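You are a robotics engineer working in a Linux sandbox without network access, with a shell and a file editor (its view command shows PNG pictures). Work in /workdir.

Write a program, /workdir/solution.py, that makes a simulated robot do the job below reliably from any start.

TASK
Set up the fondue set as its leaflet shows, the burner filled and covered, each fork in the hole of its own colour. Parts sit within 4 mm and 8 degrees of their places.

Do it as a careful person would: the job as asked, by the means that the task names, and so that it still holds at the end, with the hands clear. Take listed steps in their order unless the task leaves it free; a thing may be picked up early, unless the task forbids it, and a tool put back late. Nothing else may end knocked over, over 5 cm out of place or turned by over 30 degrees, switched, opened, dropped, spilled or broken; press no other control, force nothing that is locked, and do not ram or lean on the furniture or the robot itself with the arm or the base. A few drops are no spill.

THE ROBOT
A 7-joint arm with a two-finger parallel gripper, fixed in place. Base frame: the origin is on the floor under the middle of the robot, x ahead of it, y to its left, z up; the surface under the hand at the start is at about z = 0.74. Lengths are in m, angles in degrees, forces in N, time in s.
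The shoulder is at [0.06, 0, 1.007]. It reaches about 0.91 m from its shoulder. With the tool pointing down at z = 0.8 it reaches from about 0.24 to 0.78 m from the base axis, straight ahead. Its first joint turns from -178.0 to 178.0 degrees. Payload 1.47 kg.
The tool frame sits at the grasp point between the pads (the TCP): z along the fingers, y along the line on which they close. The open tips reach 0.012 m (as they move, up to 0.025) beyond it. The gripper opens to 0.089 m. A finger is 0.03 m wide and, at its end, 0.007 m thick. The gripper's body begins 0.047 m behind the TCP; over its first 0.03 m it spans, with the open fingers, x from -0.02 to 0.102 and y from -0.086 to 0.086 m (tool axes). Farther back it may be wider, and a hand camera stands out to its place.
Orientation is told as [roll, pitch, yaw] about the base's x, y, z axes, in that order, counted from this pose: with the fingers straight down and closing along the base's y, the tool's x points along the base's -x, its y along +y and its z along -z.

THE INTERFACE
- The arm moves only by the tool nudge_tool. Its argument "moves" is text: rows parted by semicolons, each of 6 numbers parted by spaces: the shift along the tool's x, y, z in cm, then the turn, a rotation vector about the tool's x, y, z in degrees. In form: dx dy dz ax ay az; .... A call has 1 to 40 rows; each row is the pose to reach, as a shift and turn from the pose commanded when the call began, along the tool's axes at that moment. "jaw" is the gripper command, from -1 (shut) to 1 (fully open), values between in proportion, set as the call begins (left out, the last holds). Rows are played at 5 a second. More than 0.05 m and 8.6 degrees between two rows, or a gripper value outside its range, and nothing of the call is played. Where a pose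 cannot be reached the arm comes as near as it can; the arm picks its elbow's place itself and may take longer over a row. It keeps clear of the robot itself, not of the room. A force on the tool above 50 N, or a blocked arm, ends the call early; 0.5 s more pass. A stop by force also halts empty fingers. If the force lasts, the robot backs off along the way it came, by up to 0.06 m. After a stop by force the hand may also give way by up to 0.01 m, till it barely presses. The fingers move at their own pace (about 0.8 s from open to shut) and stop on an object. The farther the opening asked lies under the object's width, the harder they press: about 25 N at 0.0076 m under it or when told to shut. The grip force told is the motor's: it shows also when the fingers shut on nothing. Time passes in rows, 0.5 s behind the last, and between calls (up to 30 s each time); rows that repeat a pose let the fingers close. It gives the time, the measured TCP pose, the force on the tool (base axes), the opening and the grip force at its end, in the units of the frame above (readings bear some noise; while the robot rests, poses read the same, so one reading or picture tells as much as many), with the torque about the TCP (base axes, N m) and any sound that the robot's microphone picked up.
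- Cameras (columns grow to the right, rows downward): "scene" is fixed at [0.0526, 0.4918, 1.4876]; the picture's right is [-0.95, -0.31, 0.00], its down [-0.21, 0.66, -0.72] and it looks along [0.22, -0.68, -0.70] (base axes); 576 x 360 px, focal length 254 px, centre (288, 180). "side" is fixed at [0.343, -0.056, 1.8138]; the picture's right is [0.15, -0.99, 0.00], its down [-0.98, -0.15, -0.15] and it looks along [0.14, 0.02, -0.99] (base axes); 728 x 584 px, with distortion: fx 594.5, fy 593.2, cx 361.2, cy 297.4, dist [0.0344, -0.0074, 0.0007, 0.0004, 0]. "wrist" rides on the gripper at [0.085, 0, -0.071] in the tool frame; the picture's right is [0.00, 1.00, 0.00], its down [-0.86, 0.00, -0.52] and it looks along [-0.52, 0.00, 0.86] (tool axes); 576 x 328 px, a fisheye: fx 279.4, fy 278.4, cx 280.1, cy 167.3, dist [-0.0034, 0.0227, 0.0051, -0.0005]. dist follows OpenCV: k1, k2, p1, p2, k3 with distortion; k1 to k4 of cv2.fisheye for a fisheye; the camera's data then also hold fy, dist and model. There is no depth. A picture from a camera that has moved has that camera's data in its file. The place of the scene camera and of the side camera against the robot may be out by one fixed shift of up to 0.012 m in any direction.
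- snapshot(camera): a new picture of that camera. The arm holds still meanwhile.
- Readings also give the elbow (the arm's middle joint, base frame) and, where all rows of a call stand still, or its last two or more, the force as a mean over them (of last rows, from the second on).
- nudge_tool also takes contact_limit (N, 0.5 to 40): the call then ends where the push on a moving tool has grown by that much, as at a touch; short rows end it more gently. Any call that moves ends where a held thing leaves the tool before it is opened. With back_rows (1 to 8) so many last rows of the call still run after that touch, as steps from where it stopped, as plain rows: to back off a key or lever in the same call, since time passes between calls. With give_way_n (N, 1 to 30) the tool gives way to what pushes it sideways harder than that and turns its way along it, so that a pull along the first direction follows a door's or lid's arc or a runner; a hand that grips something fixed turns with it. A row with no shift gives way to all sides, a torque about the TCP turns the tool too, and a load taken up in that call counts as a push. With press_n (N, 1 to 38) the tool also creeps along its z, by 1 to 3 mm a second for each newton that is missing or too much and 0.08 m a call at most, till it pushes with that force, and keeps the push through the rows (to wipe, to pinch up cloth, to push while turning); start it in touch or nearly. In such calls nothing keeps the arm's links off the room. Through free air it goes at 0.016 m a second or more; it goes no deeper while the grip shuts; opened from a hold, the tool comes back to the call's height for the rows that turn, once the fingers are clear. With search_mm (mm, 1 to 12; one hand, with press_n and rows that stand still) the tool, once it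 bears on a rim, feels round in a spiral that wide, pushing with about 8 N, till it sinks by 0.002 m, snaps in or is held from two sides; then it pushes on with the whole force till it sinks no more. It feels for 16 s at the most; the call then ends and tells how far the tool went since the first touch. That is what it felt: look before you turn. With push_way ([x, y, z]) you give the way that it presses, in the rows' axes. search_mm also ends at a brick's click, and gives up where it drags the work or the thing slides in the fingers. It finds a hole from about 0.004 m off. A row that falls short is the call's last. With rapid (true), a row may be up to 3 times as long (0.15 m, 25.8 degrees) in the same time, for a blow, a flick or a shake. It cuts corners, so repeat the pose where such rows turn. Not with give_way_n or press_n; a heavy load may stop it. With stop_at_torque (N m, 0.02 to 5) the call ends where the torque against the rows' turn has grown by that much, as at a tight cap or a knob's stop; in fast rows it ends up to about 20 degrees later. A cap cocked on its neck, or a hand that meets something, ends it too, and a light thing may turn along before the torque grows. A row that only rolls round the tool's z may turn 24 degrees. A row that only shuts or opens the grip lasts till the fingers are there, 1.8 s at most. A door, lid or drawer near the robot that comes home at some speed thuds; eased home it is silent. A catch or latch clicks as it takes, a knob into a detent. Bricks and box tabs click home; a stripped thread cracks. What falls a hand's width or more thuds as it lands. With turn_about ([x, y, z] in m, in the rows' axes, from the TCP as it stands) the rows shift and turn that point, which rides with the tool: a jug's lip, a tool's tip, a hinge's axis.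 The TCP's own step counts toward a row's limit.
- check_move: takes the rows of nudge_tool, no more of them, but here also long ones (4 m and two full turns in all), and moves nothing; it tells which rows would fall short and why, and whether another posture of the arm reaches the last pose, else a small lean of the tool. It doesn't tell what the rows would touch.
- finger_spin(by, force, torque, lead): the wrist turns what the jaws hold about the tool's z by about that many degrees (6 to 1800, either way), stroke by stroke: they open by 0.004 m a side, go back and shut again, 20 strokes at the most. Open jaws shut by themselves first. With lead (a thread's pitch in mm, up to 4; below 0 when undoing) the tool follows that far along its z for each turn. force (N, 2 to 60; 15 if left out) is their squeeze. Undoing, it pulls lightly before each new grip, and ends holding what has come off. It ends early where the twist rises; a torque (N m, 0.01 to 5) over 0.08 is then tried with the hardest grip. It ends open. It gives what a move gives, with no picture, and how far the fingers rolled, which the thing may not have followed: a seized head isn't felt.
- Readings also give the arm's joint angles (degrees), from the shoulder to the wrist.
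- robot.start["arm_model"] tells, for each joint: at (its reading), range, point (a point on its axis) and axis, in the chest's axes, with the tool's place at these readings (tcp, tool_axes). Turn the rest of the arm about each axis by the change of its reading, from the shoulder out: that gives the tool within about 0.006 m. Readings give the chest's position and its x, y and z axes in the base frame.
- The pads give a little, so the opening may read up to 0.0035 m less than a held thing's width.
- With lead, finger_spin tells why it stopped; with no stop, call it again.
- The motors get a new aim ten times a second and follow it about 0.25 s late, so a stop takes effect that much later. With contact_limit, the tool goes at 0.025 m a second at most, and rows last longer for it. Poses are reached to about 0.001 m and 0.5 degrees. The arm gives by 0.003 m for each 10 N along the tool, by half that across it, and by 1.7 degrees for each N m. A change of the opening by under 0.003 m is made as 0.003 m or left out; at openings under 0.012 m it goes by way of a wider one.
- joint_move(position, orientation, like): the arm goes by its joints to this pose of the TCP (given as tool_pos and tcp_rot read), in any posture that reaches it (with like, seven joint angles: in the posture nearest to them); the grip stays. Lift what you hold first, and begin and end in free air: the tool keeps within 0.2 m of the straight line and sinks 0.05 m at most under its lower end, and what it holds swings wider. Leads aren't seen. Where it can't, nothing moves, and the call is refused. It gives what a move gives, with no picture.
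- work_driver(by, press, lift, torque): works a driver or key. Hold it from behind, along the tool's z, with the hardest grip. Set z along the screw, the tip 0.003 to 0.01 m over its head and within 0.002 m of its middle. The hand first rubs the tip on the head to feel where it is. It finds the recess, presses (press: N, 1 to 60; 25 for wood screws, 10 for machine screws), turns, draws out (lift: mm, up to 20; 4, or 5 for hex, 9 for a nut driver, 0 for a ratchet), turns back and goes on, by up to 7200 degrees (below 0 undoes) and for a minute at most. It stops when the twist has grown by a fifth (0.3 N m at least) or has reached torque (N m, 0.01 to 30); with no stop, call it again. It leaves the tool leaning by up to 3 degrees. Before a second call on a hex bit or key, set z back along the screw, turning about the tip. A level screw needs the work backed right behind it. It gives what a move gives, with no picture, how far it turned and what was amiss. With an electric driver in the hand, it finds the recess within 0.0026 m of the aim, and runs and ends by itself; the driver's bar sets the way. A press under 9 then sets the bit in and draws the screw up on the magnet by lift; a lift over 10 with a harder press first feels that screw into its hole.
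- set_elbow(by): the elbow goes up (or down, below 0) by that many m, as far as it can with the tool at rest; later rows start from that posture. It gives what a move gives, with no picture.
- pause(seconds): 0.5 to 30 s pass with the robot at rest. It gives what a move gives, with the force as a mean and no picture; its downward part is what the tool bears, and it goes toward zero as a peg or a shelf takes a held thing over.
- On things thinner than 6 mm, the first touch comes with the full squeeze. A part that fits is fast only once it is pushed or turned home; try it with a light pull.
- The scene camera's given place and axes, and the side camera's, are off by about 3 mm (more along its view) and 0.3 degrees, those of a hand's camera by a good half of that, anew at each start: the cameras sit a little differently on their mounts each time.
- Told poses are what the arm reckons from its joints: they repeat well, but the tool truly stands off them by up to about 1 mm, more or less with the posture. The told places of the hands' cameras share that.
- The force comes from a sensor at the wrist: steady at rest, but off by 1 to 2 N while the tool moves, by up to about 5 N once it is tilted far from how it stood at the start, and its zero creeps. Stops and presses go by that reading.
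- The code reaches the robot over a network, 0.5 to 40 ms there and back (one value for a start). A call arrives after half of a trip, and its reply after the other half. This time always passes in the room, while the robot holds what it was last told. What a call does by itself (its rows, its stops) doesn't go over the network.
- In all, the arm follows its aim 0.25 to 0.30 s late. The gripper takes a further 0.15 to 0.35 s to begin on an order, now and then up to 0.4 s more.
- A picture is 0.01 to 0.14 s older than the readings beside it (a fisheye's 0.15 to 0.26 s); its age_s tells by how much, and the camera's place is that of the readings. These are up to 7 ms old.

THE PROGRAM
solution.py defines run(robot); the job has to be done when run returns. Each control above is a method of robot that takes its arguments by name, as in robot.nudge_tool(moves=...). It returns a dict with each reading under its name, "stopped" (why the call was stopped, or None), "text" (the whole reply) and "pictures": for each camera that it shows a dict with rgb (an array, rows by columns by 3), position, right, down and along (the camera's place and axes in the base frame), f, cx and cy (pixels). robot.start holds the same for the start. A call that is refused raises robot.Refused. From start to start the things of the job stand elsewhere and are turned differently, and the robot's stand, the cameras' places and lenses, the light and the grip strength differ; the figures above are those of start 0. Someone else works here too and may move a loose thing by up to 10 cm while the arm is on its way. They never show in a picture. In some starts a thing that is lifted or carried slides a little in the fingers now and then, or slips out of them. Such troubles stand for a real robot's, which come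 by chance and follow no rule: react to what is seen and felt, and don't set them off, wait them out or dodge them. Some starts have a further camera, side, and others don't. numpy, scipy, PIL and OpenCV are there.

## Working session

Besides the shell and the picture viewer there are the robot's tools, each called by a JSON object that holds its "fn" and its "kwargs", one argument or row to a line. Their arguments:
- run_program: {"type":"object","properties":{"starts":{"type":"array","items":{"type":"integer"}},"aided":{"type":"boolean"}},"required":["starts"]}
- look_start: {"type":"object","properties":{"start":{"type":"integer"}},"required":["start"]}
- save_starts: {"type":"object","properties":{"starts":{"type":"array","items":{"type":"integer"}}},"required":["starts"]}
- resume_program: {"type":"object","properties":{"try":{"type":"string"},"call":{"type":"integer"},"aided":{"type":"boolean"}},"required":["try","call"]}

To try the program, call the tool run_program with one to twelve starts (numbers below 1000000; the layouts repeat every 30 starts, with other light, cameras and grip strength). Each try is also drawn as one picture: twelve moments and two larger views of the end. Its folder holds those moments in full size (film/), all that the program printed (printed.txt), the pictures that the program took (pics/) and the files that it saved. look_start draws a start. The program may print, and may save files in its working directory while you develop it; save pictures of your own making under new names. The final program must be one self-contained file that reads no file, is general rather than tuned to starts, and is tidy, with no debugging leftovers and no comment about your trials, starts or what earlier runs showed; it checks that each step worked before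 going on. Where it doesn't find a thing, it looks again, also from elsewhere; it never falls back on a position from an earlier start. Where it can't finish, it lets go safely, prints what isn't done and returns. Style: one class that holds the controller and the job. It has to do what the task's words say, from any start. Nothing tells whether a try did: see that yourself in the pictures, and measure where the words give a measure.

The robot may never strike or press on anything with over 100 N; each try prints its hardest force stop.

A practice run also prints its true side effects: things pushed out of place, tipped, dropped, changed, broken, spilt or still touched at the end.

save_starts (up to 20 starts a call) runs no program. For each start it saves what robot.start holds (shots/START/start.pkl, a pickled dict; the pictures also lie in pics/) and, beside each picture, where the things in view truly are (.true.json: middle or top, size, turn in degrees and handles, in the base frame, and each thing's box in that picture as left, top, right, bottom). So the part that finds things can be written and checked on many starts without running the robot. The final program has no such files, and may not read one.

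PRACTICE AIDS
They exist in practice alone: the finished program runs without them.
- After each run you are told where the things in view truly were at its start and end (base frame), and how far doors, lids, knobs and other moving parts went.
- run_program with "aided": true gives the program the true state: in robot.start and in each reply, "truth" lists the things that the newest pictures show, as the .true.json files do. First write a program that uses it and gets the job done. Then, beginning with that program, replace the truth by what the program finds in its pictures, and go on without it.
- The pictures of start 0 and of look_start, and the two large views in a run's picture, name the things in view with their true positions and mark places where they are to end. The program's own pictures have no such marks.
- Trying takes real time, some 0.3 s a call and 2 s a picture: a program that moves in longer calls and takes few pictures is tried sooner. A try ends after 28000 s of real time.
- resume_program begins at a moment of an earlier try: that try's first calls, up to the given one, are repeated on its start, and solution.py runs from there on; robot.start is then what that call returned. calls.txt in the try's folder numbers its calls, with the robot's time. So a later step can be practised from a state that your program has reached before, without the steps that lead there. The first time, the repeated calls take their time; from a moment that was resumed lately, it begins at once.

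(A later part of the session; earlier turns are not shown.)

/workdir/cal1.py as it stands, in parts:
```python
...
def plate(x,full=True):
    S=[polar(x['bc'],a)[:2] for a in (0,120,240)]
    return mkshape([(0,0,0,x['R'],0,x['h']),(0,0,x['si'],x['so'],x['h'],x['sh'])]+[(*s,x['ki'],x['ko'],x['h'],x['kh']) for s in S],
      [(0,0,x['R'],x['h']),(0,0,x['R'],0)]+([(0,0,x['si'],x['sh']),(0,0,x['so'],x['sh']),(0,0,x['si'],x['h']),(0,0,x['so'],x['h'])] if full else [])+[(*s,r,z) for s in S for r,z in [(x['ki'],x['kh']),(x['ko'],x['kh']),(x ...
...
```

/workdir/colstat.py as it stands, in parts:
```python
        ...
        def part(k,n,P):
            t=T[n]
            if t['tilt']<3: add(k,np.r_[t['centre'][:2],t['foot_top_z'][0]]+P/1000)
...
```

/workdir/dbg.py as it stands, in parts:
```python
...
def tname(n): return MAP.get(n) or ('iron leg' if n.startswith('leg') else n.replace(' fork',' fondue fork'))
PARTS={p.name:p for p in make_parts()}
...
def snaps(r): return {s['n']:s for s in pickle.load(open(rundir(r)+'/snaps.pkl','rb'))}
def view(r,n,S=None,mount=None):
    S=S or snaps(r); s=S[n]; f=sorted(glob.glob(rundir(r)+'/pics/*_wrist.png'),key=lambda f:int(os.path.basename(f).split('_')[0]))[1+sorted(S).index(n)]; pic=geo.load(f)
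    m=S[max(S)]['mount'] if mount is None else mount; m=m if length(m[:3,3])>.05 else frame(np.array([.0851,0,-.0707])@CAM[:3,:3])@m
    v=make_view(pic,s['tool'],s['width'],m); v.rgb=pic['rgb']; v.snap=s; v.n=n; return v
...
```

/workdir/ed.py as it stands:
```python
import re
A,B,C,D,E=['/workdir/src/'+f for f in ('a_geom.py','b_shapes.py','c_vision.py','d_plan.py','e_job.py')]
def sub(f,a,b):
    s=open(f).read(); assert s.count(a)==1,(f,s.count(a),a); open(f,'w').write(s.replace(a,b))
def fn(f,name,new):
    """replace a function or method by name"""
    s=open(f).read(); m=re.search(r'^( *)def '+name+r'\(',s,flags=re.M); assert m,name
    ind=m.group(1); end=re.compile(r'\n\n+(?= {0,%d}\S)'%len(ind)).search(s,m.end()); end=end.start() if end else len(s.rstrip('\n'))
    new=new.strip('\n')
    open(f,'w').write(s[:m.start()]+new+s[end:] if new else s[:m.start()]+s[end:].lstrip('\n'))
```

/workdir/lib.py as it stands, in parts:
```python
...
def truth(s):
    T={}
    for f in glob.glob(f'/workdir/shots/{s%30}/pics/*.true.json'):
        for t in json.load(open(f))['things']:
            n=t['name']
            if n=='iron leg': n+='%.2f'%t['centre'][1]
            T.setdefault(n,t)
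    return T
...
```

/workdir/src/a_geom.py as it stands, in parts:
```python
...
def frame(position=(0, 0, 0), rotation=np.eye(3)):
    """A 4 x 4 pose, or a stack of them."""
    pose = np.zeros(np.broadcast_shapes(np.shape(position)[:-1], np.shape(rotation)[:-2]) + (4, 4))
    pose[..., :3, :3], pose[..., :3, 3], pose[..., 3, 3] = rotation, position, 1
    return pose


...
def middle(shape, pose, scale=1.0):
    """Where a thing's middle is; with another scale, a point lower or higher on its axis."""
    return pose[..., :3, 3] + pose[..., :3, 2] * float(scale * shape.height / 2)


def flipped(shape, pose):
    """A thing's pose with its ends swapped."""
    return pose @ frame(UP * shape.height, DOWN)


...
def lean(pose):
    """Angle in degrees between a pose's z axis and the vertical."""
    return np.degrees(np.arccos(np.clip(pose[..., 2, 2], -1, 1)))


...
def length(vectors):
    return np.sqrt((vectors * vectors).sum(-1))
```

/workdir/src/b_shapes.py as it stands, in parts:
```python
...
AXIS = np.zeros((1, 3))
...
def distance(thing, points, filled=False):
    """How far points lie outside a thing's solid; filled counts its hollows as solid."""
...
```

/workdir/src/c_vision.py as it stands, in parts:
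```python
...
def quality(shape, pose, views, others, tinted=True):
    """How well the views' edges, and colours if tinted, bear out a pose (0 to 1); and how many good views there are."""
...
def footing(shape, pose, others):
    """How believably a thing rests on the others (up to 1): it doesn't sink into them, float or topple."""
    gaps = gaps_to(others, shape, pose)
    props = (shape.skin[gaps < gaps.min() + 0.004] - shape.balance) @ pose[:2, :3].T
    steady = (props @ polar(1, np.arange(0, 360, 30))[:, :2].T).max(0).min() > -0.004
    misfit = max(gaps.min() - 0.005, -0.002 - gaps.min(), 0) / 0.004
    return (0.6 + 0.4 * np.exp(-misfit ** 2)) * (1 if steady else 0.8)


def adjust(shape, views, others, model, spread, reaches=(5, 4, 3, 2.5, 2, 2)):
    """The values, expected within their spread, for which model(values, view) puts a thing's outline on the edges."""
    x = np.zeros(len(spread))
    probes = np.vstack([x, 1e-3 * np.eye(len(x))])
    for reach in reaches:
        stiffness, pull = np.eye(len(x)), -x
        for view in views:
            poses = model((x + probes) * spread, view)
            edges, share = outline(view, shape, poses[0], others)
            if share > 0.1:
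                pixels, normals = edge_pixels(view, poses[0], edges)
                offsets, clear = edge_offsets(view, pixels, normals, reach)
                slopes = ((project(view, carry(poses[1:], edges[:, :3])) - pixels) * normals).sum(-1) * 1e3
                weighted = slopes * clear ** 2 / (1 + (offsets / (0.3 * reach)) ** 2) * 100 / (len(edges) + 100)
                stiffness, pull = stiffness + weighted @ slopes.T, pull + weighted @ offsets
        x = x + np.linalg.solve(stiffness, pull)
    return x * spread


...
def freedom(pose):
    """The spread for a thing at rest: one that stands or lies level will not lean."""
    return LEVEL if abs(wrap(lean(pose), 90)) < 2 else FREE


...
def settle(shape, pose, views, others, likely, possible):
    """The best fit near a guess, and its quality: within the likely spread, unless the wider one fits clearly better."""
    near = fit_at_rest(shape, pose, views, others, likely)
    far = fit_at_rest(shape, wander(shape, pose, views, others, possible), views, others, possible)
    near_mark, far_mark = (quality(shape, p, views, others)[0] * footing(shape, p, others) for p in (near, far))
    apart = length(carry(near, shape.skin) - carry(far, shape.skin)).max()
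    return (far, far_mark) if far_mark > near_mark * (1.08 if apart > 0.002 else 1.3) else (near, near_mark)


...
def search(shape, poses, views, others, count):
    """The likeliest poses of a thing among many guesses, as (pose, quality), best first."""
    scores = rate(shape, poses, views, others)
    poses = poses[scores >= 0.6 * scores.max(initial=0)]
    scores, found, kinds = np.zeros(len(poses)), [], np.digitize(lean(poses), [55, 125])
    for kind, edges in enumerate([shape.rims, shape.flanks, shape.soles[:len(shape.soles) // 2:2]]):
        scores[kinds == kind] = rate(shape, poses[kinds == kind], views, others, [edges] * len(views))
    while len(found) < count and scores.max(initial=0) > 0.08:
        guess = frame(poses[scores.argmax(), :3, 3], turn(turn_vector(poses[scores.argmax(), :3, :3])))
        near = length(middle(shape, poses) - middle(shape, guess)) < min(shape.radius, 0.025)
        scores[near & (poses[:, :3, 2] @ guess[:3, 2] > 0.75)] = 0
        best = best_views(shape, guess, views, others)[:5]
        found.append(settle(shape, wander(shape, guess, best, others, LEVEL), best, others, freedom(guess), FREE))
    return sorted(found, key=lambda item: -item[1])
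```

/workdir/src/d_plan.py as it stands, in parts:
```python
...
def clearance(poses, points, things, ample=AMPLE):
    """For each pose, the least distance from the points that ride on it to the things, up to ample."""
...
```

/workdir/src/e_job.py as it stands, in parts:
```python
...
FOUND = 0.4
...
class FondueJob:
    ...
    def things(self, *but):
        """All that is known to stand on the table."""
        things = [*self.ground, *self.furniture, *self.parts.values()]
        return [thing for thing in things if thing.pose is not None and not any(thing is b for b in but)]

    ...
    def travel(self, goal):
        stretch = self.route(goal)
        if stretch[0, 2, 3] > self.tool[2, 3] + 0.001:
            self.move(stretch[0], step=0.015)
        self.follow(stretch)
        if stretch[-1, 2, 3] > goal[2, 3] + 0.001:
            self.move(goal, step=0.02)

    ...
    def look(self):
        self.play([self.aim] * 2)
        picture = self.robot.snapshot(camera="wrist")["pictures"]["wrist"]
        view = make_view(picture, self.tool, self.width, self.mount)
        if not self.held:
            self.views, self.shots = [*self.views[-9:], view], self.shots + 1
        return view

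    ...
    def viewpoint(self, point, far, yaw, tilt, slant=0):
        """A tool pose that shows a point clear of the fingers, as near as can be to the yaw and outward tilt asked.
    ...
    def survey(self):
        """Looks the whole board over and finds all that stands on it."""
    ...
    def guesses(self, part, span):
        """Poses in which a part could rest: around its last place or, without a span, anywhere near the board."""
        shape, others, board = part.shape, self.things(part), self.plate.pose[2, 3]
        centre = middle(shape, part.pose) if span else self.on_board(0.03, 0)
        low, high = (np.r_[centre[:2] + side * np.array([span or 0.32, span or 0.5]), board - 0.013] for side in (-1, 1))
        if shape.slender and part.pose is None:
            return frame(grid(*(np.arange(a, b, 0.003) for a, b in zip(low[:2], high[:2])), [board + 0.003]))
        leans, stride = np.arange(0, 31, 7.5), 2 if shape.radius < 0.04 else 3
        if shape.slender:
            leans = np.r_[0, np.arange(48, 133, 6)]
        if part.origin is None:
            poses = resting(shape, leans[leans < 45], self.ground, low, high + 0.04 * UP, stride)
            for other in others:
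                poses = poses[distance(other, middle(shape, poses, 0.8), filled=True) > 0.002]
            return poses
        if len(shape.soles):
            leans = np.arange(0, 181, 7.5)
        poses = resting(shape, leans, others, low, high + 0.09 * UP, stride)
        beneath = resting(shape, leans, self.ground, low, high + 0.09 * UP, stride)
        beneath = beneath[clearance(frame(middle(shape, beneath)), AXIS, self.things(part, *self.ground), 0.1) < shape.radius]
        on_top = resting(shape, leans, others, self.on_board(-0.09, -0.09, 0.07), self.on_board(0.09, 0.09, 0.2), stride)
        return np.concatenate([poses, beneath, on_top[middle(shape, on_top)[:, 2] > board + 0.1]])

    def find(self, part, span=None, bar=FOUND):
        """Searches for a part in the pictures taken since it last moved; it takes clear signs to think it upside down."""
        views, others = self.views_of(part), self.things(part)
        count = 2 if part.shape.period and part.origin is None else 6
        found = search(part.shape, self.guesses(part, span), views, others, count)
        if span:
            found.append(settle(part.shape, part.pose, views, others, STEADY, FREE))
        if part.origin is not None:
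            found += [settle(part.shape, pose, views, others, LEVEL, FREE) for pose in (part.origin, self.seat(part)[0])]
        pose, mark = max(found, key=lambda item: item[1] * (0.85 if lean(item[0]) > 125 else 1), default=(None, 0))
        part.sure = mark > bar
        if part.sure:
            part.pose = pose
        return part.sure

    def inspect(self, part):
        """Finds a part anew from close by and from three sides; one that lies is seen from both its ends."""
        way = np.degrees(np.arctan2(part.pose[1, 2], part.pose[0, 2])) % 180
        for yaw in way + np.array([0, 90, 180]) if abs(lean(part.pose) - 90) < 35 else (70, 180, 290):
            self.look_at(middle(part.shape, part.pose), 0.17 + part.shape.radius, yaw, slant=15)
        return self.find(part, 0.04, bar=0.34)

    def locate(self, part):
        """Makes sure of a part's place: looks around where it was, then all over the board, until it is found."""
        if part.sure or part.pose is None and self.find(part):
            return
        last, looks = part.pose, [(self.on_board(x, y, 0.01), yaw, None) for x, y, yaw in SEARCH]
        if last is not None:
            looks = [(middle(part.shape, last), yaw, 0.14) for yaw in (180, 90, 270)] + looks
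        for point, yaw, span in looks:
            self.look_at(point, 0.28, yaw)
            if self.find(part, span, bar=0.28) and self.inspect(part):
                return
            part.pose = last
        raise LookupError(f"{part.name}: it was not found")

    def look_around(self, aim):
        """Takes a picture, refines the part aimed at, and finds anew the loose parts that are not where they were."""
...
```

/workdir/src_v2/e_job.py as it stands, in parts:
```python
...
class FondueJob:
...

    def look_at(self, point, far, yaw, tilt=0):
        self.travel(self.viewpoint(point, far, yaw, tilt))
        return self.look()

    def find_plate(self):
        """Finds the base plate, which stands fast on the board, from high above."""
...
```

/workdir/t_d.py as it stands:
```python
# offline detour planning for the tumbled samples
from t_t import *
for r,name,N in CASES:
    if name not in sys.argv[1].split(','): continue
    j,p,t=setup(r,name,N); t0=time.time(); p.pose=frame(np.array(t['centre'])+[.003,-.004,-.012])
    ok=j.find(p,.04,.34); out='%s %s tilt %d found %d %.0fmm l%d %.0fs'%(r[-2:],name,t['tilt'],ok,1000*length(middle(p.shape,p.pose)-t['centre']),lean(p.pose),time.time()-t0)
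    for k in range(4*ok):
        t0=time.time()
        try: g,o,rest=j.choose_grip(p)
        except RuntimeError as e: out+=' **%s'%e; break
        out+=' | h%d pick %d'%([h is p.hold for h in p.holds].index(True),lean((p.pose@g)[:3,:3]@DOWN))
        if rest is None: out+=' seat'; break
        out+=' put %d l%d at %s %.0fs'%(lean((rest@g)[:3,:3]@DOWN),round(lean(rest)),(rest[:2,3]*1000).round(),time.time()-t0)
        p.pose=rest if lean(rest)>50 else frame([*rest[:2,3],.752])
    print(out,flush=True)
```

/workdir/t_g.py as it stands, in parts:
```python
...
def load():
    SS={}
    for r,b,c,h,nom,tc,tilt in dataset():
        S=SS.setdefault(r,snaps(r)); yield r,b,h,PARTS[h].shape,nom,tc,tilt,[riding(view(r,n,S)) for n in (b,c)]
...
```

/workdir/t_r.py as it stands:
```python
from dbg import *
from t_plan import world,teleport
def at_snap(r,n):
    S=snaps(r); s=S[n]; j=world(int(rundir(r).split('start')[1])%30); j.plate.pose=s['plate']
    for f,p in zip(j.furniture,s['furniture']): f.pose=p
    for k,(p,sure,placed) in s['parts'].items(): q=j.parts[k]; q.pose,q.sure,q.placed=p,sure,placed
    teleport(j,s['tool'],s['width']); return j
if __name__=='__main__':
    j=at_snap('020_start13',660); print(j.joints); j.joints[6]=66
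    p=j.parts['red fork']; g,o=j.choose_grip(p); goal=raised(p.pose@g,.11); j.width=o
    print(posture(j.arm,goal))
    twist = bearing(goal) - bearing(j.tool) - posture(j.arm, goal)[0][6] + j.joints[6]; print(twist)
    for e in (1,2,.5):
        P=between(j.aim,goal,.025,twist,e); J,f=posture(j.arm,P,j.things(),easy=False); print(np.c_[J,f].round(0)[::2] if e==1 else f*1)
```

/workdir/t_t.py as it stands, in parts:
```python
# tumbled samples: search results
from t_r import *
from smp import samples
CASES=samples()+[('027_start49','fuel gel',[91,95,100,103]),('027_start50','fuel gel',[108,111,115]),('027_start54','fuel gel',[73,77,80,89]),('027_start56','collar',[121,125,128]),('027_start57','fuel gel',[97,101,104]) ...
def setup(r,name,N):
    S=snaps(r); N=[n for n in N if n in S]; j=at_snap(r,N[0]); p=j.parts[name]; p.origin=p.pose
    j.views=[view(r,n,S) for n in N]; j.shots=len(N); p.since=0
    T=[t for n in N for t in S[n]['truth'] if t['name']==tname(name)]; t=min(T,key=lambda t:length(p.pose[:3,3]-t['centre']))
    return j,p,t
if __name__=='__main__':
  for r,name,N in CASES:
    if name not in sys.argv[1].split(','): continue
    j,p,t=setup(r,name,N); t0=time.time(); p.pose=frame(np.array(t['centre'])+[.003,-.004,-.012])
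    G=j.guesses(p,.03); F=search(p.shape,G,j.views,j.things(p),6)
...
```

```bash
cd /workdir; export OMP_NUM_THREADS=1; cat > e6.py <<'EOF'
from ed import *
sub(C,'gaps < gaps.min() + 0.004','gaps < max(gaps.min(), 0) + 0.004')
sub(C,'(0.6 + 0.4 * np.exp(-misfit ** 2))','(0.3 + 0.7 * np.exp(-misfit ** 2))')
sub(C,'''    near_mark, far_mark = (quality(shape, p, views, others)[0] * footing(shape, p, others) for p in (near, far))
''','''    near_mark, far_mark = (credit(shape, p, views, others) for p in (near, far))
''')
sub(C,'''def adjust(shape''','''def credit(shape, pose, views, others):
    """How believable a pose is (0 to 1); its footing counts the less, the better it is seen."""
    mark, weight = quality(shape, pose, views, others)
    return mark * footing(shape, pose, others) ** (2 / max(weight, 2))


def adjust(shape''')
sub(C,'and its quality: within','and its credit: within')
sub(C,'as (pose, quality), best','as (pose, credit), best')
sub(E,'''        way = np.degrees(np.arctan2(part.pose[1, 2], part.pose[0, 2])) % 180
''','''        part.sure, way = False, np.degrees(np.arctan2(part.pose[1, 2], part.pose[0, 2])) % 180
''')
sub(E,'''            self.look_at(middle(part.shape, part.pose), 0.17 + part.shape.radius, yaw, slant=15)
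''','''            self.travel(self.viewpoint(middle(part.shape, part.pose), 0.17 + part.shape.radius, yaw, 0, slant=15))
            self.look_around(part)
''')
fn(E,'look_at','''
    def look_at(self, point, far, yaw, tilt=0):
        self.travel(self.viewpoint(point, far, yaw, tilt))
        return self.look()
''')
EOF
python3 e6.py; python3 t_d.py "burner cup,fuel gel" | cut -c1-60 & python3 t_d.py "collar,snuffer,pot" | cut -c1-60 > /tmp/o2; wait; cat /tmp/o2; cat t_find.py | head -40
echo '{"upset":["burner cup","fuel gel","collar","snuffer"],"only":["burner cup","fuel gel","collar","snuffer"]}' > cfg.json; cat ev.sh
```

```text
60 burner cup tilt 91 found 1 0mm l87 6s | h1 pick 27 put 59
60 fuel gel tilt 90 found 1 1mm l90 6s | h1 pick 30 put 59 l
61 burner cup tilt 0 found 1 1mm l0 6s | h0 pick 0 seat
61 fuel gel tilt 90 found 1 1mm l89 6s | h1 pick 19 put 55 l
62 burner cup tilt 16 found 1 1mm l15 6s | h0 pick 15 seat
62 fuel gel tilt 90 found 1 1mm l90 5s | h2 pick 30 put 0 l9
66 burner cup tilt 14 found 1 0mm l12 6s | h0 pick 12 seat
66 fuel gel tilt 90 found 0 6mm l0 5s
67 burner cup tilt 0 found 1 0mm l0 6s | h0 pick 0 seat
49 fuel gel tilt 103 found 1 1mm l102 6s | h1 pick 32 put 55
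50 fuel gel tilt 90 found 1 2mm l89 5s | h1 pick 20 put 55 l
54 fuel gel tilt 0 found 1 1mm l0 7s | h0 pick 0 seat
57 fuel gel tilt 90 found 1 3mm l90 4s | h1 pick 30 put 59 l
60 pot tilt 0 found 1 1mm l1 8s | h0 pick 1 seat
62 pot tilt 1 found 1 2mm l1 7s | h0 pick 1 seat
64 snuffer tilt 0 found 1 1mm l0 6s | h0 pick 0 seat
64 pot tilt 15 found 1 1mm l14 9s | h0 pick 15 seat
66 collar tilt 155 found 1 0mm l155 6s | h1 pick 30 put 40 l
66 snuffer tilt 0 found 1 2mm l0 6s | h0 pick 0 seat
67 collar tilt 147 found 1 1mm l146 6s | h1 pick 16 put 40 l
67 snuffer tilt 135 found 1 2mm l133 6s | h1 pick 33 put 39 
67 pot tilt 17 found 1 1mm l17 9s | h0 pick 17 seat
56 collar tilt 180 found 1 2mm l180 5s | h1 pick 40 put 50 l
from lib import *
MAP={'burner cup':'burner cup','fuel gel':'fuel gel insert','collar':'brass burner collar','snuffer':'snuffer','pot ring':'iron pot ring','pot':'fondue pot','fork ring':'fork ring'}
def tname(n): return MAP.get(n) or ('iron leg' if n.startswith('leg') else n.replace(' fork',' fondue fork'))
_search=search; LAST=[]
def search(*a):
    r=_search(*a); LAST[:]=r; return r
import lib; lib.search=search
class J(FondueJob):
    def find_plate(self):
        v=self.pre[0]; self.views.append(v); y=0.05; t0=time.time()
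        spots = grid(np.arange(0.35, 0.85, 0.008), np.arange(y - 0.4, y + 0.4, 0.008), [TABLE_Z + 0.012])
        guesses = frame(spots[:, None], spin(np.arange(-60, 60, 15))).reshape(-1, 4, 4)
        pose,mark=search(PLATE, guesses, [v], [], 1)[0]
        self.plate.pose = frame([*pose[:2, 3], TABLE_Z + 0.012], spin(wrap(heading(pose), 120)))
        print('plate',pose[:3,3],'%.1f %.2f %.1fs'%(heading(pose),mark,time.time()-t0))
        self.views+=self.pre[1:]
    def look_at(self,*a): pass
    def find(self,part,span=None,bar=FOUND):
        t0=time.time(); ok=super().find(part,span,bar); n=tname(part.name)
        if not LAST: print('   ',part.name,'nothing'); return ok
        c=middle(part.shape,LAST[0][0]); t=min([self.T[x] for x in self.T if x==n or n=='iron leg' and x.startswith(n)],key=lambda t:length(c-t['centre'])); e=(c-t['centre'])*1000
        if n=='iron pot ring': e[0]+=10
        print('  %-10s'%part.name[:10],'err',e.round(1),'tilt %.0f/%d'%(lean(LAST[0][0]),t['tilt']),'q',' '.join('%.2f@%d'%(q,1000*length(pose[:3,3]-LAST[0][0][:3,3])) for pose,q in LAST),'%.1fs'%(time.time()-t0),'' if ok else 'MISS',flush=True)
        return ok
    def locate(self,part): part.sure or self.find(part)
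if __name__=='__main__':
  for s in map(int,sys.argv[1:]):
    st=pickle.load(open(f'shots/{s}/start.pkl','rb')); j=J(Record(start=st)); j.T=truth(s); print('start',s)
    j.pre=[load_view(f) for f in sorted(glob.glob(f'runs/011_start{s}/pics/*wrist.png'))[1:]]
    j.survey()
#!/bin/bash
# ev.sh run from to : compact event log
grep -v '^   #.*nudge [0-9]*  [^s]*$' runs/$1*/events.txt | grep -v -E "jaw|snap$|^ (pick|let_go|set_up|place|survey) [^!]|^(pick|let_go|place) " | sed -E 's/stopped in row ([0-9]+): the force on the tool changed.*/TOUCH \1/; s/nudge ([0-9]+) .*contact_limit.: ([0-9.]+).? /feel\1 /; s/ +/ /g' | cut -c1-${W:-150} | sed -n "${2:-1},${3:-\$}p"
```

{"fn": "run_program", "kwargs": {
  "starts": [70,71,72,73],
  "aided": true
}}

```text
start 70: the program ran to its end; ended at 1118 s after 532 calls; force stops 0; side effects: none; picture: runs/030_start70/film.png
truly, at the start (base frame, m): burner cup middle [0.651, -0.266, 0.764], turned 92.0 degrees; fuel gel insert middle [0.578, -0.138, 0.767], turned 177.0 degrees; brass burner collar middle [0.698, 0.02, 0.764], turned -91.0 degrees; snuffer middle [0.462, -0.155, 0.764], turned 61.0 degrees; iron leg middle [0.48, 0.275, 0.805], turned -90.0 degrees; iron leg middle [0.48, 0.225, 0.805], turned -90.0 degrees; iron leg middle [0.48, 0.175, 0.805], turned -90.0 degrees; iron pot ring middle [0.59, 0.21, 0.758], turned -90.0 degrees; fondue pot middle [0.702, 0.288, 0.785], turned -90.0 degrees; fork ring middle [0.704, 0.12, 0.765], turned -90.0 degrees; red fondue fork middle [0.73, -0.17, 0.821], turned -90.0 degrees; yellow fondue fork middle [0.68, -0.215, 0.821], turned -90.0 degrees; green fondue fork middle [0.68, -0.125, 0.821], turned -90.0 degrees; blue fondue fork middle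 [0.73, -0.215, 0.821], turned -90.0 degrees; white fondue fork middle [0.68, -0.17, 0.821], turned -90.0 degrees; purple fondue fork middle [0.73, -0.125, 0.821], turned -90.0 degrees
truly, at the end (base frame, m): burner cup middle [0.55, 0.01, 0.773], turned 149.0 degrees; fuel gel insert middle [0.549, 0.01, 0.78], turned -4.0 degrees; brass burner collar middle [0.55, 0.011, 0.79], turned 65.0 degrees; snuffer middle [0.55, 0.01, 0.809], turned 76.0 degrees; iron leg middle [0.48, 0.275, 0.805], turned -90.0 degrees; iron leg middle [0.48, 0.225, 0.805], turned -90.0 degrees; iron leg middle [0.48, 0.175, 0.805], turned -90.0 degrees; iron pot ring middle [0.59, 0.21, 0.758], turned -90.0 degrees; fondue pot middle [0.702, 0.288, 0.785], turned -90.0 degrees; fork ring middle [0.704, 0.12, 0.765], turned -90.0 degrees; red fondue fork middle [0.73, -0.17, 0.821], turned -90.0 degrees; yellow fondue fork middle [0.68, -0.215, 0.821], turned -90.0 degrees; green fondue fork middle [0.68, -0.125, 0.821], turned -90.0 degrees; blue fondue fork middle [0.73, -0.215, 0.821], turned -90.0 degrees; white fondue fork middle [0.68, -0.17, 0.821], turned -90.0 degrees; purple fondue fork middle [0.73, -0.125, 0.821], turned -90.0 degrees
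burner cup upset 90 ERR [-1.  -0.7 -0.7] tilt 90 yaw -180 l90
burner cup upset 180 ERR [-1.3 -0.7 -1.1] tilt 180 yaw -116 l178
fuel gel upset 90 ERR [-1.  -0.3 -0.3] tilt 90 yaw 150 l90
fuel gel upset 180 ERR [-1.2  0.3 -0.1] tilt 180 yaw 18 l180
collar upset 90 ERR [-1.4  0.4 -1. ] tilt 90 yaw -30 l91
collar upset 180 ERR [-0.9 -0.1  0.4] tilt 180 yaw 59 l180
collar: it slipped out of the fingers
upset snuffer there is no room to grip it
The fondue set is set up.
worst 1.0 
calls 530 pics 108 t 1117.6 cpu 245 MB 349

start 71: the program ran to its end; ended at 743 s after 356 calls; force stops 0; side effects: none; picture: runs/030_start71/film.png
truly, at the start (base frame, m): burner cup middle [0.689, -0.269, 0.764], turned 4.0 degrees; fuel gel insert middle [0.557, -0.299, 0.767], turned 158.0 degrees; brass burner collar middle [0.511, -0.188, 0.764], turned 33.0 degrees; snuffer middle [0.462, -0.299, 0.764], turned -58.0 degrees; iron leg middle [0.48, 0.275, 0.805], turned -90.0 degrees; iron leg middle [0.48, 0.225, 0.805], turned -90.0 degrees; iron leg middle [0.48, 0.175, 0.805], turned -90.0 degrees; iron pot ring middle [0.59, 0.21, 0.758], turned -90.0 degrees; fondue pot middle [0.764, 0.358, 0.785], turned 96.0 degrees; fork ring middle [0.704, 0.12, 0.765], turned -90.0 degrees; red fondue fork middle [0.73, -0.17, 0.821], turned -90.0 degrees; yellow fondue fork middle [0.68, -0.215, 0.821], turned -90.0 degrees; green fondue fork middle [0.68, -0.125, 0.821], turned -90.0 degrees; blue fondue fork middle [0.73, -0.215, 0.821], turned -90.0 degrees; white fondue fork middle [0.68, -0.17, 0.821], turned -90.0 degrees; purple fondue fork middle [0.73, -0.125, 0.821], turned -90.0 degrees
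truly, at the end (base frame, m): burner cup middle [0.55, 0.01, 0.773], turned 17.0 degrees; fuel gel insert middle [0.55, 0.01, 0.78], turned 50.0 degrees; brass burner collar middle [0.55, 0.011, 0.79], turned -28.0 degrees; snuffer middle [0.55, 0.01, 0.809], turned -58.0 degrees; iron leg middle [0.48, 0.275, 0.805], turned -90.0 degrees; iron leg middle [0.48, 0.225, 0.805], turned -90.0 degrees; iron leg middle [0.48, 0.175, 0.805], turned -90.0 degrees; iron pot ring middle [0.59, 0.21, 0.758], turned -90.0 degrees; fondue pot middle [0.764, 0.358, 0.785], turned 96.0 degrees; fork ring middle [0.704, 0.12, 0.765], turned -90.0 degrees; red fondue fork middle [0.73, -0.17, 0.821], turned -90.0 degrees; yellow fondue fork middle [0.68, -0.215, 0.821], turned -90.0 degrees; green fondue fork middle [0.68, -0.125, 0.821], turned -90.0 degrees; blue fondue fork middle [0.73, -0.215, 0.821], turned -90.0 degrees; white fondue fork middle [0.68, -0.17, 0.821], turned -90.0 degrees; purple fondue fork middle [0.73, -0.125, 0.821], turned -90.0 degrees
upset burner cup there is no room to grip it
fuel gel upset 90 ERR [-0.4 -1.2 -1. ] tilt 90 yaw 180 l90
fuel gel upset 180 ERR [-0.2 -1.1  0.1] tilt 180 yaw -44 l180
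collar upset 90 ERR [-0.8 -0.1 -0.3] tilt 90 yaw 180 l93
upset snuffer there is no room to grip it
The fondue set is set up.
worst 1.0 
calls 354 pics 72 t 742.8 cpu 175 MB 348

start 72: the program ran to its end; ended at 1067 s after 492 calls; force stops 0; side effects: none; picture: runs/030_start72/film.png
truly, at the start (base frame, m): burner cup middle [0.617, -0.267, 0.764], turned -74.0 degrees; fuel gel insert middle [0.751, 0.014, 0.767], turned 9.0 degrees; brass burner collar middle [0.543, -0.171, 0.764], turned -111.0 degrees; snuffer middle [0.63, -0.185, 0.764], turned 169.0 degrees; iron leg middle [0.48, 0.325, 0.805], turned -90.0 degrees; iron leg middle [0.48, 0.275, 0.805], turned -90.0 degrees; iron leg middle [0.48, 0.225, 0.805], turned -90.0 degrees; iron pot ring middle [0.59, 0.26, 0.758], turned -90.0 degrees; fondue pot middle [0.702, 0.338, 0.785], turned -90.0 degrees; fork ring middle [0.704, 0.17, 0.765], turned -90.0 degrees; red fondue fork middle [0.73, -0.12, 0.821], turned -90.0 degrees; yellow fondue fork middle [0.68, -0.165, 0.821], turned -90.0 degrees; green fondue fork middle [0.68, -0.075, 0.821], turned -90.0 degrees; blue fondue fork middle [0.73, -0.165, 0.821], turned -90.0 degrees; white fondue fork middle [0.68, -0.12, 0.821], turned -90.0 degrees; purple fondue fork middle [0.73, -0.075, 0.821], turned -90.0 degrees
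truly, at the end (base frame, m): burner cup middle [0.55, 0.06, 0.773], turned -90.0 degrees; fuel gel insert middle [0.55, 0.06, 0.78], turned -26.0 degrees; brass burner collar middle [0.55, 0.059, 0.79], turned 82.0 degrees; snuffer middle [0.549, 0.059, 0.809], turned -131.0 degrees; iron leg middle [0.48, 0.325, 0.805], turned -90.0 degrees; iron leg middle [0.48, 0.275, 0.805], turned -90.0 degrees; iron leg middle [0.48, 0.225, 0.805], turned -90.0 degrees; iron pot ring middle [0.59, 0.26, 0.758], turned -90.0 degrees; fondue pot middle [0.702, 0.338, 0.785], turned -90.0 degrees; fork ring middle [0.704, 0.17, 0.765], turned -90.0 degrees; red fondue fork middle [0.73, -0.12, 0.821], turned -90.0 degrees; yellow fondue fork middle [0.68, -0.165, 0.821], turned -90.0 degrees; green fondue fork middle [0.68, -0.075, 0.821], turned -90.0 degrees; blue fondue fork middle [0.73, -0.165, 0.821], turned -90.0 degrees; white fondue fork middle [0.68, -0.12, 0.821], turned -90.0 degrees; purple fondue fork middle [0.73, -0.075, 0.821], turned -90.0 degrees
burner cup upset 90 ERR [-1.4 -1.6  0. ] tilt 90 yaw -30 l87
burner cup upset 180 ERR [-0.6 -0.7  0.2] tilt 0 yaw -105 l0
fuel gel upset 90 ERR [-0.8 -0.8 -1.1] tilt 90 yaw -60 l90
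fuel gel upset 180 ERR [-0.9 -0.8 -0.6] tilt 180 yaw -13 l179
collar upset 90 ERR [-1.3  0.4  0.2] tilt 90 yaw 0 l87
collar upset 180 ERR [-0.3 -0.4  0.6] tilt 180 yaw 46 l180
upset snuffer there is no room to grip it
The fondue set is set up.
worst 1.4 
calls 490 pics 102 t 1066.3 cpu 271 MB 342

start 73: the program ran to its end; ended at 916 s after 430 calls; force stops 0; side effects: none; picture: runs/030_start73/film.png
truly, at the start (base frame, m): burner cup middle [0.574, -0.268, 0.764], turned 11.0 degrees; fuel gel insert middle [0.596, -0.173, 0.767], turned 81.0 degrees; brass burner collar middle [0.737, -0.281, 0.764], turned -79.0 degrees; snuffer middle [0.462, -0.312, 0.764], turned 94.0 degrees; iron leg middle [0.48, 0.275, 0.805], turned -90.0 degrees; iron leg middle [0.48, 0.225, 0.805], turned -90.0 degrees; iron leg middle [0.48, 0.175, 0.805], turned -90.0 degrees; iron pot ring middle [0.59, 0.21, 0.758], turned -90.0 degrees; fondue pot middle [0.637, 0.38, 0.784], turned -12.0 degrees; fork ring middle [0.704, 0.12, 0.765], turned -90.0 degrees; red fondue fork middle [0.73, -0.17, 0.821], turned -90.0 degrees; yellow fondue fork middle [0.68, -0.215, 0.821], turned -90.0 degrees; green fondue fork middle [0.68, -0.125, 0.821], turned -90.0 degrees; blue fondue fork middle [0.73, -0.215, 0.821], turned -90.0 degrees; white fondue fork middle [0.68, -0.17, 0.821], turned -90.0 degrees; purple fondue fork middle [0.73, -0.125, 0.821], turned -90.0 degrees
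truly, at the end (base frame, m): burner cup middle [0.55, 0.01, 0.773], turned 83.0 degrees; fuel gel insert middle [0.55, 0.01, 0.78], turned 168.0 degrees; brass burner collar middle [0.55, 0.01, 0.79], turned -79.0 degrees; snuffer middle [0.549, 0.009, 0.809], turned -136.0 degrees; iron leg middle [0.48, 0.275, 0.805], turned -90.0 degrees; iron leg middle [0.48, 0.225, 0.805], turned -90.0 degrees; iron leg middle [0.48, 0.175, 0.805], turned -90.0 degrees; iron pot ring middle [0.59, 0.21, 0.758], turned -90.0 degrees; fondue pot middle [0.637, 0.38, 0.784], turned -12.0 degrees; fork ring middle [0.704, 0.12, 0.765], turned -90.0 degrees; red fondue fork middle [0.73, -0.17, 0.821], turned -90.0 degrees; yellow fondue fork middle [0.68, -0.215, 0.821], turned -90.0 degrees; green fondue fork middle [0.68, -0.125, 0.821], turned -90.0 degrees; blue fondue fork middle [0.73, -0.215, 0.821], turned -90.0 degrees; white fondue fork middle [0.68, -0.17, 0.821], turned -90.0 degrees; purple fondue fork middle [0.73, -0.125, 0.821], turned -90.0 degrees
burner cup upset 90 ERR [-1.  -0.5 -0.7] tilt 90 yaw 0 l90
burner cup upset 180 ERR [-1.2 -0.6 -1.6] tilt 180 yaw 110 l178
fuel gel upset 90 ERR [-1.4 -0.1 -0.4] tilt 90 yaw 180 l91
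fuel gel upset 180 ERR [-1.4 -0.8 -0.8] tilt 180 yaw -144 l180
upset collar there is no room to grip it
upset snuffer there is no room to grip it
snuffer: it slipped out of the fingers
The fondue set is set up.
worst 1.4 
calls 428 pics 88 t 915.6 cpu 207 MB 373
```

```bash
cd /workdir; export OMP_NUM_THREADS=1; cat > t_m.py <<'EOF'
# margins between a pose and its flip after each inspection
from t_r import *
for f in sorted(glob.glob(f'runs/{sys.argv[1]}*/events.txt')):
    r=f.split('/')[1]; S=snaps(r); last=0
    for l in open(f):
        if l.endswith('snap\n'): last=int(l.split()[0][1:])
        if l.startswith(' inspect') and '!!' not in l:
            name=[n for n in PARTS if l.startswith(' inspect '+n+' [')][0]
            if PARTS[name].shape.period or PARTS[name].shape.slender: continue
            N=[k for k in sorted(S) if k<=last][-4:]; nxt=[k for k in sorted(S) if k>last][0]
            j=at_snap(r,N[-1]); p=j.parts[name]; V=[view(r,n,S) for n in N]; O=j.things(p); q=p.pose
            a=settle(p.shape,q,V,O,freedom(q),FREE); b=settle(p.shape,flipped(p.shape,q),V,O,freedom(q),FREE)
            print(r[-2:],name[-3:],l.split('tilt ')[1].split()[0],'l%.0f %.2f / l%.0f %.2f'%(lean(a[0]),a[1],lean(b[0]),b[1]),end=' | ')
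    print()
EOF
python3 t_m.py 030 & ls runs | grep 011 | tr '\n' ' '; S=$(ls runs | grep 011_ | sed 's/.*start//' | tr '\n' ' '); python3 t_find.py $S > /tmp/f.txt; wait; grep -c . /tmp/f.txt; grep -E "MISS|nothing" /tmp/f.txt | head; python3 - <<'EOF'
import re,collections,numpy as np
D=collections.defaultdict(list)
for l in open('/tmp/f.txt'):
    m=re.match(r'  (.{10}) err \[(.*)\] tilt (\d+)/(\d+) q (.*) ([\d.]+)s',l)
    if m:
        e=np.array(m[2].split(),float); Q=[(float(a.split('@')[0]),int(a.split('@')[1])) for a in m[5].split()]
        D[m[1].split()[0] if 'fork ' not in m[1] and ' f' not in m[1] else m[1]].append((np.linalg.norm(e),Q[0][0],max([q for q,d in Q if d>15],default=0),float(m[6]),abs(int(m[3])-int(m[4]))))
for k,v in D.items(): v=np.array(v); print(k,len(v),'err %.1f  minq %.2f  rival %.2f  t %.0f dtilt %d'%(v[:,0].max(),v[:,1].min(),v[:,2].max(),v[:,3].max(),v[:,4].max()))
EOF
```

```text
70 cup 90 l90 0.40 / l90 0.33 | 70 cup 180 l178 0.54 / l1 0.44 | 70 cup 90 l90 0.36 / l90 0.32 | 70 cup 0 l0 0.59 / l180 0.54 | 70 gel 90 l90 0.34 / l90 0.55 | 70 gel 180 l180 0.63 / l0 0.08 | 70 gel 90 l90 0.34 / l90 0.55 | 70 gel 0 l0 0.70 / l180 0.14 | 70 lar 90 l90 0.49 / l90 0.38 | 70 lar 180 l180 0.51 / l6 0.35 | 70 lar 180 l174 0.46 / l7 0.39 | 70 lar 90 l90 0.52 / l90 0.33 | 70 lar 0 l0 0.64 / l180 0.34 | 70 fer 0 l0 0.68 / l180 0.40 | 
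71 cup 0 l0 0.58 / l180 0.53 | 71 gel 90 l90 0.49 / l90 0.31 | 71 gel 180 l180 0.69 / l0 0.09 | 71 gel 90 l90 0.31 / l90 0.48 | 71 gel 0 l0 0.66 / l180 0.20 | 71 lar 90 l91 0.48 / l89 0.44 | 71 lar 0 l0 0.71 / l180 0.36 | 71 fer 0 l0 0.56 / l180 0.37 | 
72 cup 90 l90 0.28 / l90 0.22 | 72 cup 90 l90 0.33 / l87 0.31 | 72 cup 90 l90 0.35 / l90 0.30 | 72 cup 0 l176 0.46 / l0 0.59 | 72 gel 90 l145 0.24 / l37 0.01 | 72 gel 90 l90 0.50 / l88 0.35 | 72 gel 180 l180 0.63 / l0 0.09 | 72 gel 90 l90 0.33 / l90 0.54 | 72 gel 0 l0 0.70 / l180 0.19 | 72 lar 90 l89 0.39 / l91 0.56 | 72 lar 180 l180 0.46 / l0 0.30 | 72 lar 90 l91 0.52 / l90 0.37 | 72 lar 0 l0 0.57 / l180 0.39 | 72 fer 0 l0 0.63 / l179 0.41 | 
73 cup 90 l90 0.38 / l88 0.36 | 73 cup 180 l178 0.52 / l1 0.44 | 73 cup 90 l90 0.37 / l90 0.33 | 73 cup 0 l180 0.57 / l0 0.64 | 73 gel 90 l90 0.54 / l90 0.34 | 73 gel 180 l180 0.63 / l0 0.09 | 73 gel 90 l90 0.55 / l90 0.34 | 73 gel 0 l0 0.73 / l180 0.20 | 73 lar 0 l0 0.69 / l180 0.33 | 73 fer 0 l0 0.51 / l179 0.45 | 73 fer 0 l0 0.51 / l179 0.42 | 
0
```

```bash
cd /workdir; export OMP_NUM_THREADS=1; cat > e7.py <<'EOF'
from ed import *
sub(E,'(0.85 if lean(item[0]) > 125 else 1)','(0.93 if lean(item[0]) > 125 else 1)')
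sub(E,'; it takes clear signs to think it upside down."""','; in doubt it is taken to be the right way up."""')
sub(E,'bar=0.34)','bar=0.28)'); sub(E,'span, bar=0.28) and','span, bar=0.25) and')
sub(E,'''        beneath = beneath[clearance(frame(middle(shape, beneath)), AXIS, self.things(part, *self.ground), 0.1) < shape.radius]
''','''        gaps = np.min([distance(other, middle(shape, beneath), filled=True) for other in self.things(part, *self.ground)], 0)
        beneath = beneath[(gaps > 0.005) & (gaps < shape.radius)]
''')
EOF
python3 e7.py; ls runs | tr '\n' ' '; df -h /workdir | tail -1; cat > t_find.py <<'EOF'
from dbg import *
import lib
_search=search; LAST=[]
def search(*a):
    r=_search(*a); LAST[:]=r; return r
lib.search=search
class J(FondueJob):
    def find_plate(self): self.views=self.pre; self.shots=10; self.plate.pose=self.P
    def look_at(self,*a): pass
    def calibrate(self): pass
    def find(self,part,span=None,bar=FOUND):
        t0=time.time(); ok=super().find(part,span,bar); n=tname(part.name)
        if not LAST: print('   ',part.name,'nothing'); return ok
        c=middle(part.shape,LAST[0][0]); t=min([self.T[x] for x in self.T if x==n or n=='iron leg' and x.startswith(n)],key=lambda t:length(c-t['centre'])); e=(c-t['centre'])*1000
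        if n=='iron pot ring': e[0]+=10
        print('  %-10s'%part.name[:10],'err',e.round(1),'tilt %.0f/%d'%(lean(LAST[0][0]),t['tilt']),'q',' '.join('%.2f@%d'%(q,1000*length(pose[:3,3]-LAST[0][0][:3,3])) for pose,q in LAST),'%.1fs'%(time.time()-t0),'' if ok else 'MISS',flush=True)
        return ok
    def locate(self,part): part.sure or self.find(part)
if __name__=='__main__':
  for r in sys.argv[1:]:
    s=int(r.split('start')[1])%30; S=snaps(r); st=pickle.load(open(f'shots/{s}/start.pkl','rb')); j=J(Record(start=st)); j.T=truth(s); print('start',r)
    j.pre=[view(r,n,S) for n in sorted(S)[:10]]; j.P=S[sorted(S)[10]]['plate']
    j.survey()
EOF
cat > t_fs.py <<'EOF'
import re,collections,numpy as np
D=collections.defaultdict(list)
for l in open('/tmp/f.txt'):
    if l.startswith('start'): r=l.split()[1]
    if 'MISS' in l or 'nothing' in l: print(r,l.rstrip())
    m=re.match(r'  (.{10}) err \[(.*)\] tilt (\d+)/(\d+) q (.*) ([\d.]+)s',l)
    if m:
        e=np.array(m[2].split(),float); Q=[(float(a.split('@')[0]),int(a.split('@')[1])) for a in m[5].split()]
        if np.linalg.norm(e)>3.5: print(r,l.rstrip())
        D[m[1].strip()].append((np.linalg.norm(e),Q[0][0],max([q for q,d in Q if d>15],default=0),float(m[6]),abs(int(m[3])-int(m[4]))))
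for k,v in D.items(): v=np.array(v); print(k,len(v),'err %.1f  minq %.2f  rival %.2f  t %.0f dtilt %d'%(v[:,0].max(),v[:,1].min(),v[:,2].max(),v[:,3].max(),v[:,4].max()))
EOF
R=($(ls runs/*/snaps.pkl | cut -d/ -f2 | awk -F start '{k=$2%30; a[k]=$0} END{for(k in a) print a[k]}')); echo ${#R[@]}; h=$((${#R[@]}/2)); timeout 560 python3 t_find.py ${R[@]:0:$h} > /tmp/f1.txt 2>&1 & timeout 560 python3 t_find.py ${R[@]:$h} > /tmp/f2.txt 2>&1; wait; cat /tmp/f1.txt /tmp/f2.txt > /tmp/f.txt; python3 t_fs.py; tail -2 /tmp/f.txt
```

```text
018_start2 018_start21 018_start25 019_start13 019_start17 019_start18 019_start22 019_start23 019_start5 020_start13 020_start2 020_start22 021_start2 022_start11 022_start3 022_start4 022_start6 022_start7 022_start8 023_start8 024_start12 024_start14 024_start8 025_start30 025_start31 025_start32 025_start33 025_start34 025_start35 025_start36 025_start39 026_start30 026_start31 026_start32 026_start34 026_start36 026_start41 027_start46 027_start49 027_start50 027_start54 027_start56 027_start57 028_start60 028_start61 028_start62 028_start64 028_start66 028_start67 029_start100 029_start101 029_start102 029_start103 030_start70 030_start71 030_start72 030_start73 /dev/vda        252G  2.8G   79G   4% /
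27
028_start60   white fork err [-0.4 -0.2 -0.6] tilt 0/0 q 0.33@0 0.15@192 0.14@147 0.09@334 0.05@201 0.04@260 3.3s MISS
028_start60   yellow for err [-0.4  0.1 -0.6] tilt 0/0 q 0.46@0 0.9s MISS
028_start61   white fork err [ 0.5 -0.7 -0.1] tilt 0/0 q 0.33@0 0.16@416 0.05@387 0.05@221 0.04@222 0.04@131 2.9s MISS
028_start61   yellow for err [ 0.7 -0.4 -0.1] tilt 0/0 q 0.50@0 0.9s MISS
028_start62   white fork err [-0.1  1.4 -0.8] tilt 0/0 q 0.35@0 0.14@377 0.08@277 0.05@235 0.05@130 0.02@428 3.0s MISS
028_start62   yellow for err [ 0.2  1.2 -0.8] tilt 0/0 q 0.43@0 0.8s MISS
025_start33   white fork err [-0.1  0.1 -0.5] tilt 0/0 q 0.35@0 0.11@155 0.10@371 0.05@142 0.04@217 0.00@388 2.8s MISS
025_start33   yellow for err [-0.  -0.  -0.5] tilt 0/0 q 0.44@0 0.9s MISS
028_start64   white fork err [-0.3  0.4 -0.8] tilt 0/0 q 0.39@0 0.14@366 0.11@409 0.10@350 0.09@183 0.01@213 3.1s MISS
028_start64   yellow for err [-0.2  0.5 -0.8] tilt 0/0 q 0.43@0 0.8s MISS
025_start35   white fork err [ 0.5  1.  -0.6] tilt 0/0 q 0.37@0 0.31@210 0.18@127 0.08@166 0.08@148 0.06@223 3.2s MISS
025_start35   yellow for err [ 0.6  0.8 -0.6] tilt 0/0 q 0.46@0 1.0s MISS
028_start66   white fork err [-0.2 -0.  -0.7] tilt 0/0 q 0.37@0 0.13@132 0.11@372 0.09@273 0.09@263 0.00@232 3.3s MISS
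028_start67   white fork err [-0.   0.4 -0.7] tilt 0/0 q 0.38@0 0.13@91 0.13@142 0.07@105 0.06@269 0.00@230 3.3s MISS
028_start67   yellow for err [-0.2  0.2 -0.7] tilt 0/0 q 0.46@0 0.9s MISS
030_start73   white fork err [-1.  -1.  -0.9] tilt 0/0 q 0.39@0 0.14@372 0.12@136 0.10@359 0.07@204 0.04@208 2.9s MISS
030_start73   yellow for err [-1.2 -1.  -0.9] tilt 0/0 q 0.47@0 0.9s MISS
024_start14   white fork err [-0.6  1.  -0.9] tilt 0/0 q 0.38@0 0.11@82 0.09@282 0.08@162 0.07@316 0.04@209 3.2s MISS
024_start14   yellow for err [-0.5  1.2 -0.9] tilt 0/0 q 0.47@0 0.9s MISS
027_start46   white fork err [-0.4 -0.1 -0.8] tilt 0/0 q 0.39@0 0.14@147 0.12@402 0.08@138 0.08@93 0.05@260 3.0s MISS
027_start46   yellow for err [-0.5 -0.2 -0.8] tilt 0/0 q 0.46@0 0.8s MISS
019_start17   white fork err [ 0.2 -0.2 -0.4] tilt 0/0 q 0.37@0 0.11@163 0.09@126 0.08@362 0.04@186 0.02@268 3.6s MISS
019_start17   yellow for err [ 0.2 -0.3 -0.4] tilt 0/0 q 0.49@0 0.8s MISS
019_start18   white fork err [-0.1 -0.3 -0.4] tilt 0/0 q 0.38@0 0.12@119 0.11@142 0.10@150 0.07@248 0.04@213 2.9s MISS
019_start18   snuffer    err [-57.8 298.6  -3. ] tilt 3/0 q 0.56@0 0.55@304 0.31@376 0.26@376 0.20@66 0.17@374 5.9s
027_start49   white fork err [-0.2  0.  -0.7] tilt 0/0 q 0.39@0 0.07@122 0.06@204 0.05@233 0.04@226 0.01@483 3.1s MISS
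027_start49   yellow for err [-0.3 -0.1 -0.7] tilt 0/0 q 0.47@0 0.9s MISS
027_start50   white fork err [ 0.9  1.2 -0.3] tilt 0/0 q 0.33@0 0.11@333 0.07@146 0.04@217 0.03@371 0.00@229 3.2s MISS
027_start50   yellow for err [ 0.9  0.7 -0.3] tilt 0/0 q 0.45@0 0.9s MISS
018_start21   white fork err [-1.  -0.5 -0.9] tilt 0/0 q 0.41@0 0.08@523 0.04@220 0.04@146 0.04@343 0.02@278 3.5s MISS
blue fork 16 err 1.8  minq 0.54  rival 0.00  t 1 dtilt 0
white fork 32 err 1.7  minq 0.33  rival 0.31  t 4 dtilt 0
green fork 16 err 2.2  minq 0.52  rival 0.00  t 1 dtilt 0
purple for 16 err 1.8  minq 0.50  rival 0.00  t 1 dtilt 0
yellow for 29 err 1.8  minq 0.43  rival 0.00  t 1 dtilt 0
red fork 16 err 1.8  minq 0.54  rival 0.00  t 1 dtilt 0
leg 1 16 err 1.4  minq 0.55  rival 0.62  t 5 dtilt 0
leg 2 16 err 1.6  minq 0.50  rival 0.59  t 5 dtilt 0
leg 3 16 err 1.8  minq 0.52  rival 0.28  t 5 dtilt 0
pot 16 err 3.3  minq 0.46  rival 0.12  t 9 dtilt 2
fork ring 16 err 1.8  minq 0.57  rival 0.12  t 14 dtilt 0
pot ring 16 err 1.8  minq 0.60  rival 0.35  t 7 dtilt 0
fuel gel 16 err 2.6  minq 0.56  rival 0.00  t 2 dtilt 0
collar 16 err 2.0  minq 0.55  rival 0.09  t 3 dtilt 1
snuffer 15 err 304.2  minq 0.53  rival 0.61  t 6 dtilt 3
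burner cup 14 err 2.5  minq 0.52  rival 0.42  t 7 dtilt 2
  collar     err [-1.4 -0.3  0.4] tilt 0/0 q 0.72@0 1.8s 
  snuffer    err [-1.   0.5 -0.6] tilt 33/36 q 0.53@0 0.47@248 0.26@203 0.15@217 0.12@229 0.10@215 6.5s 
```

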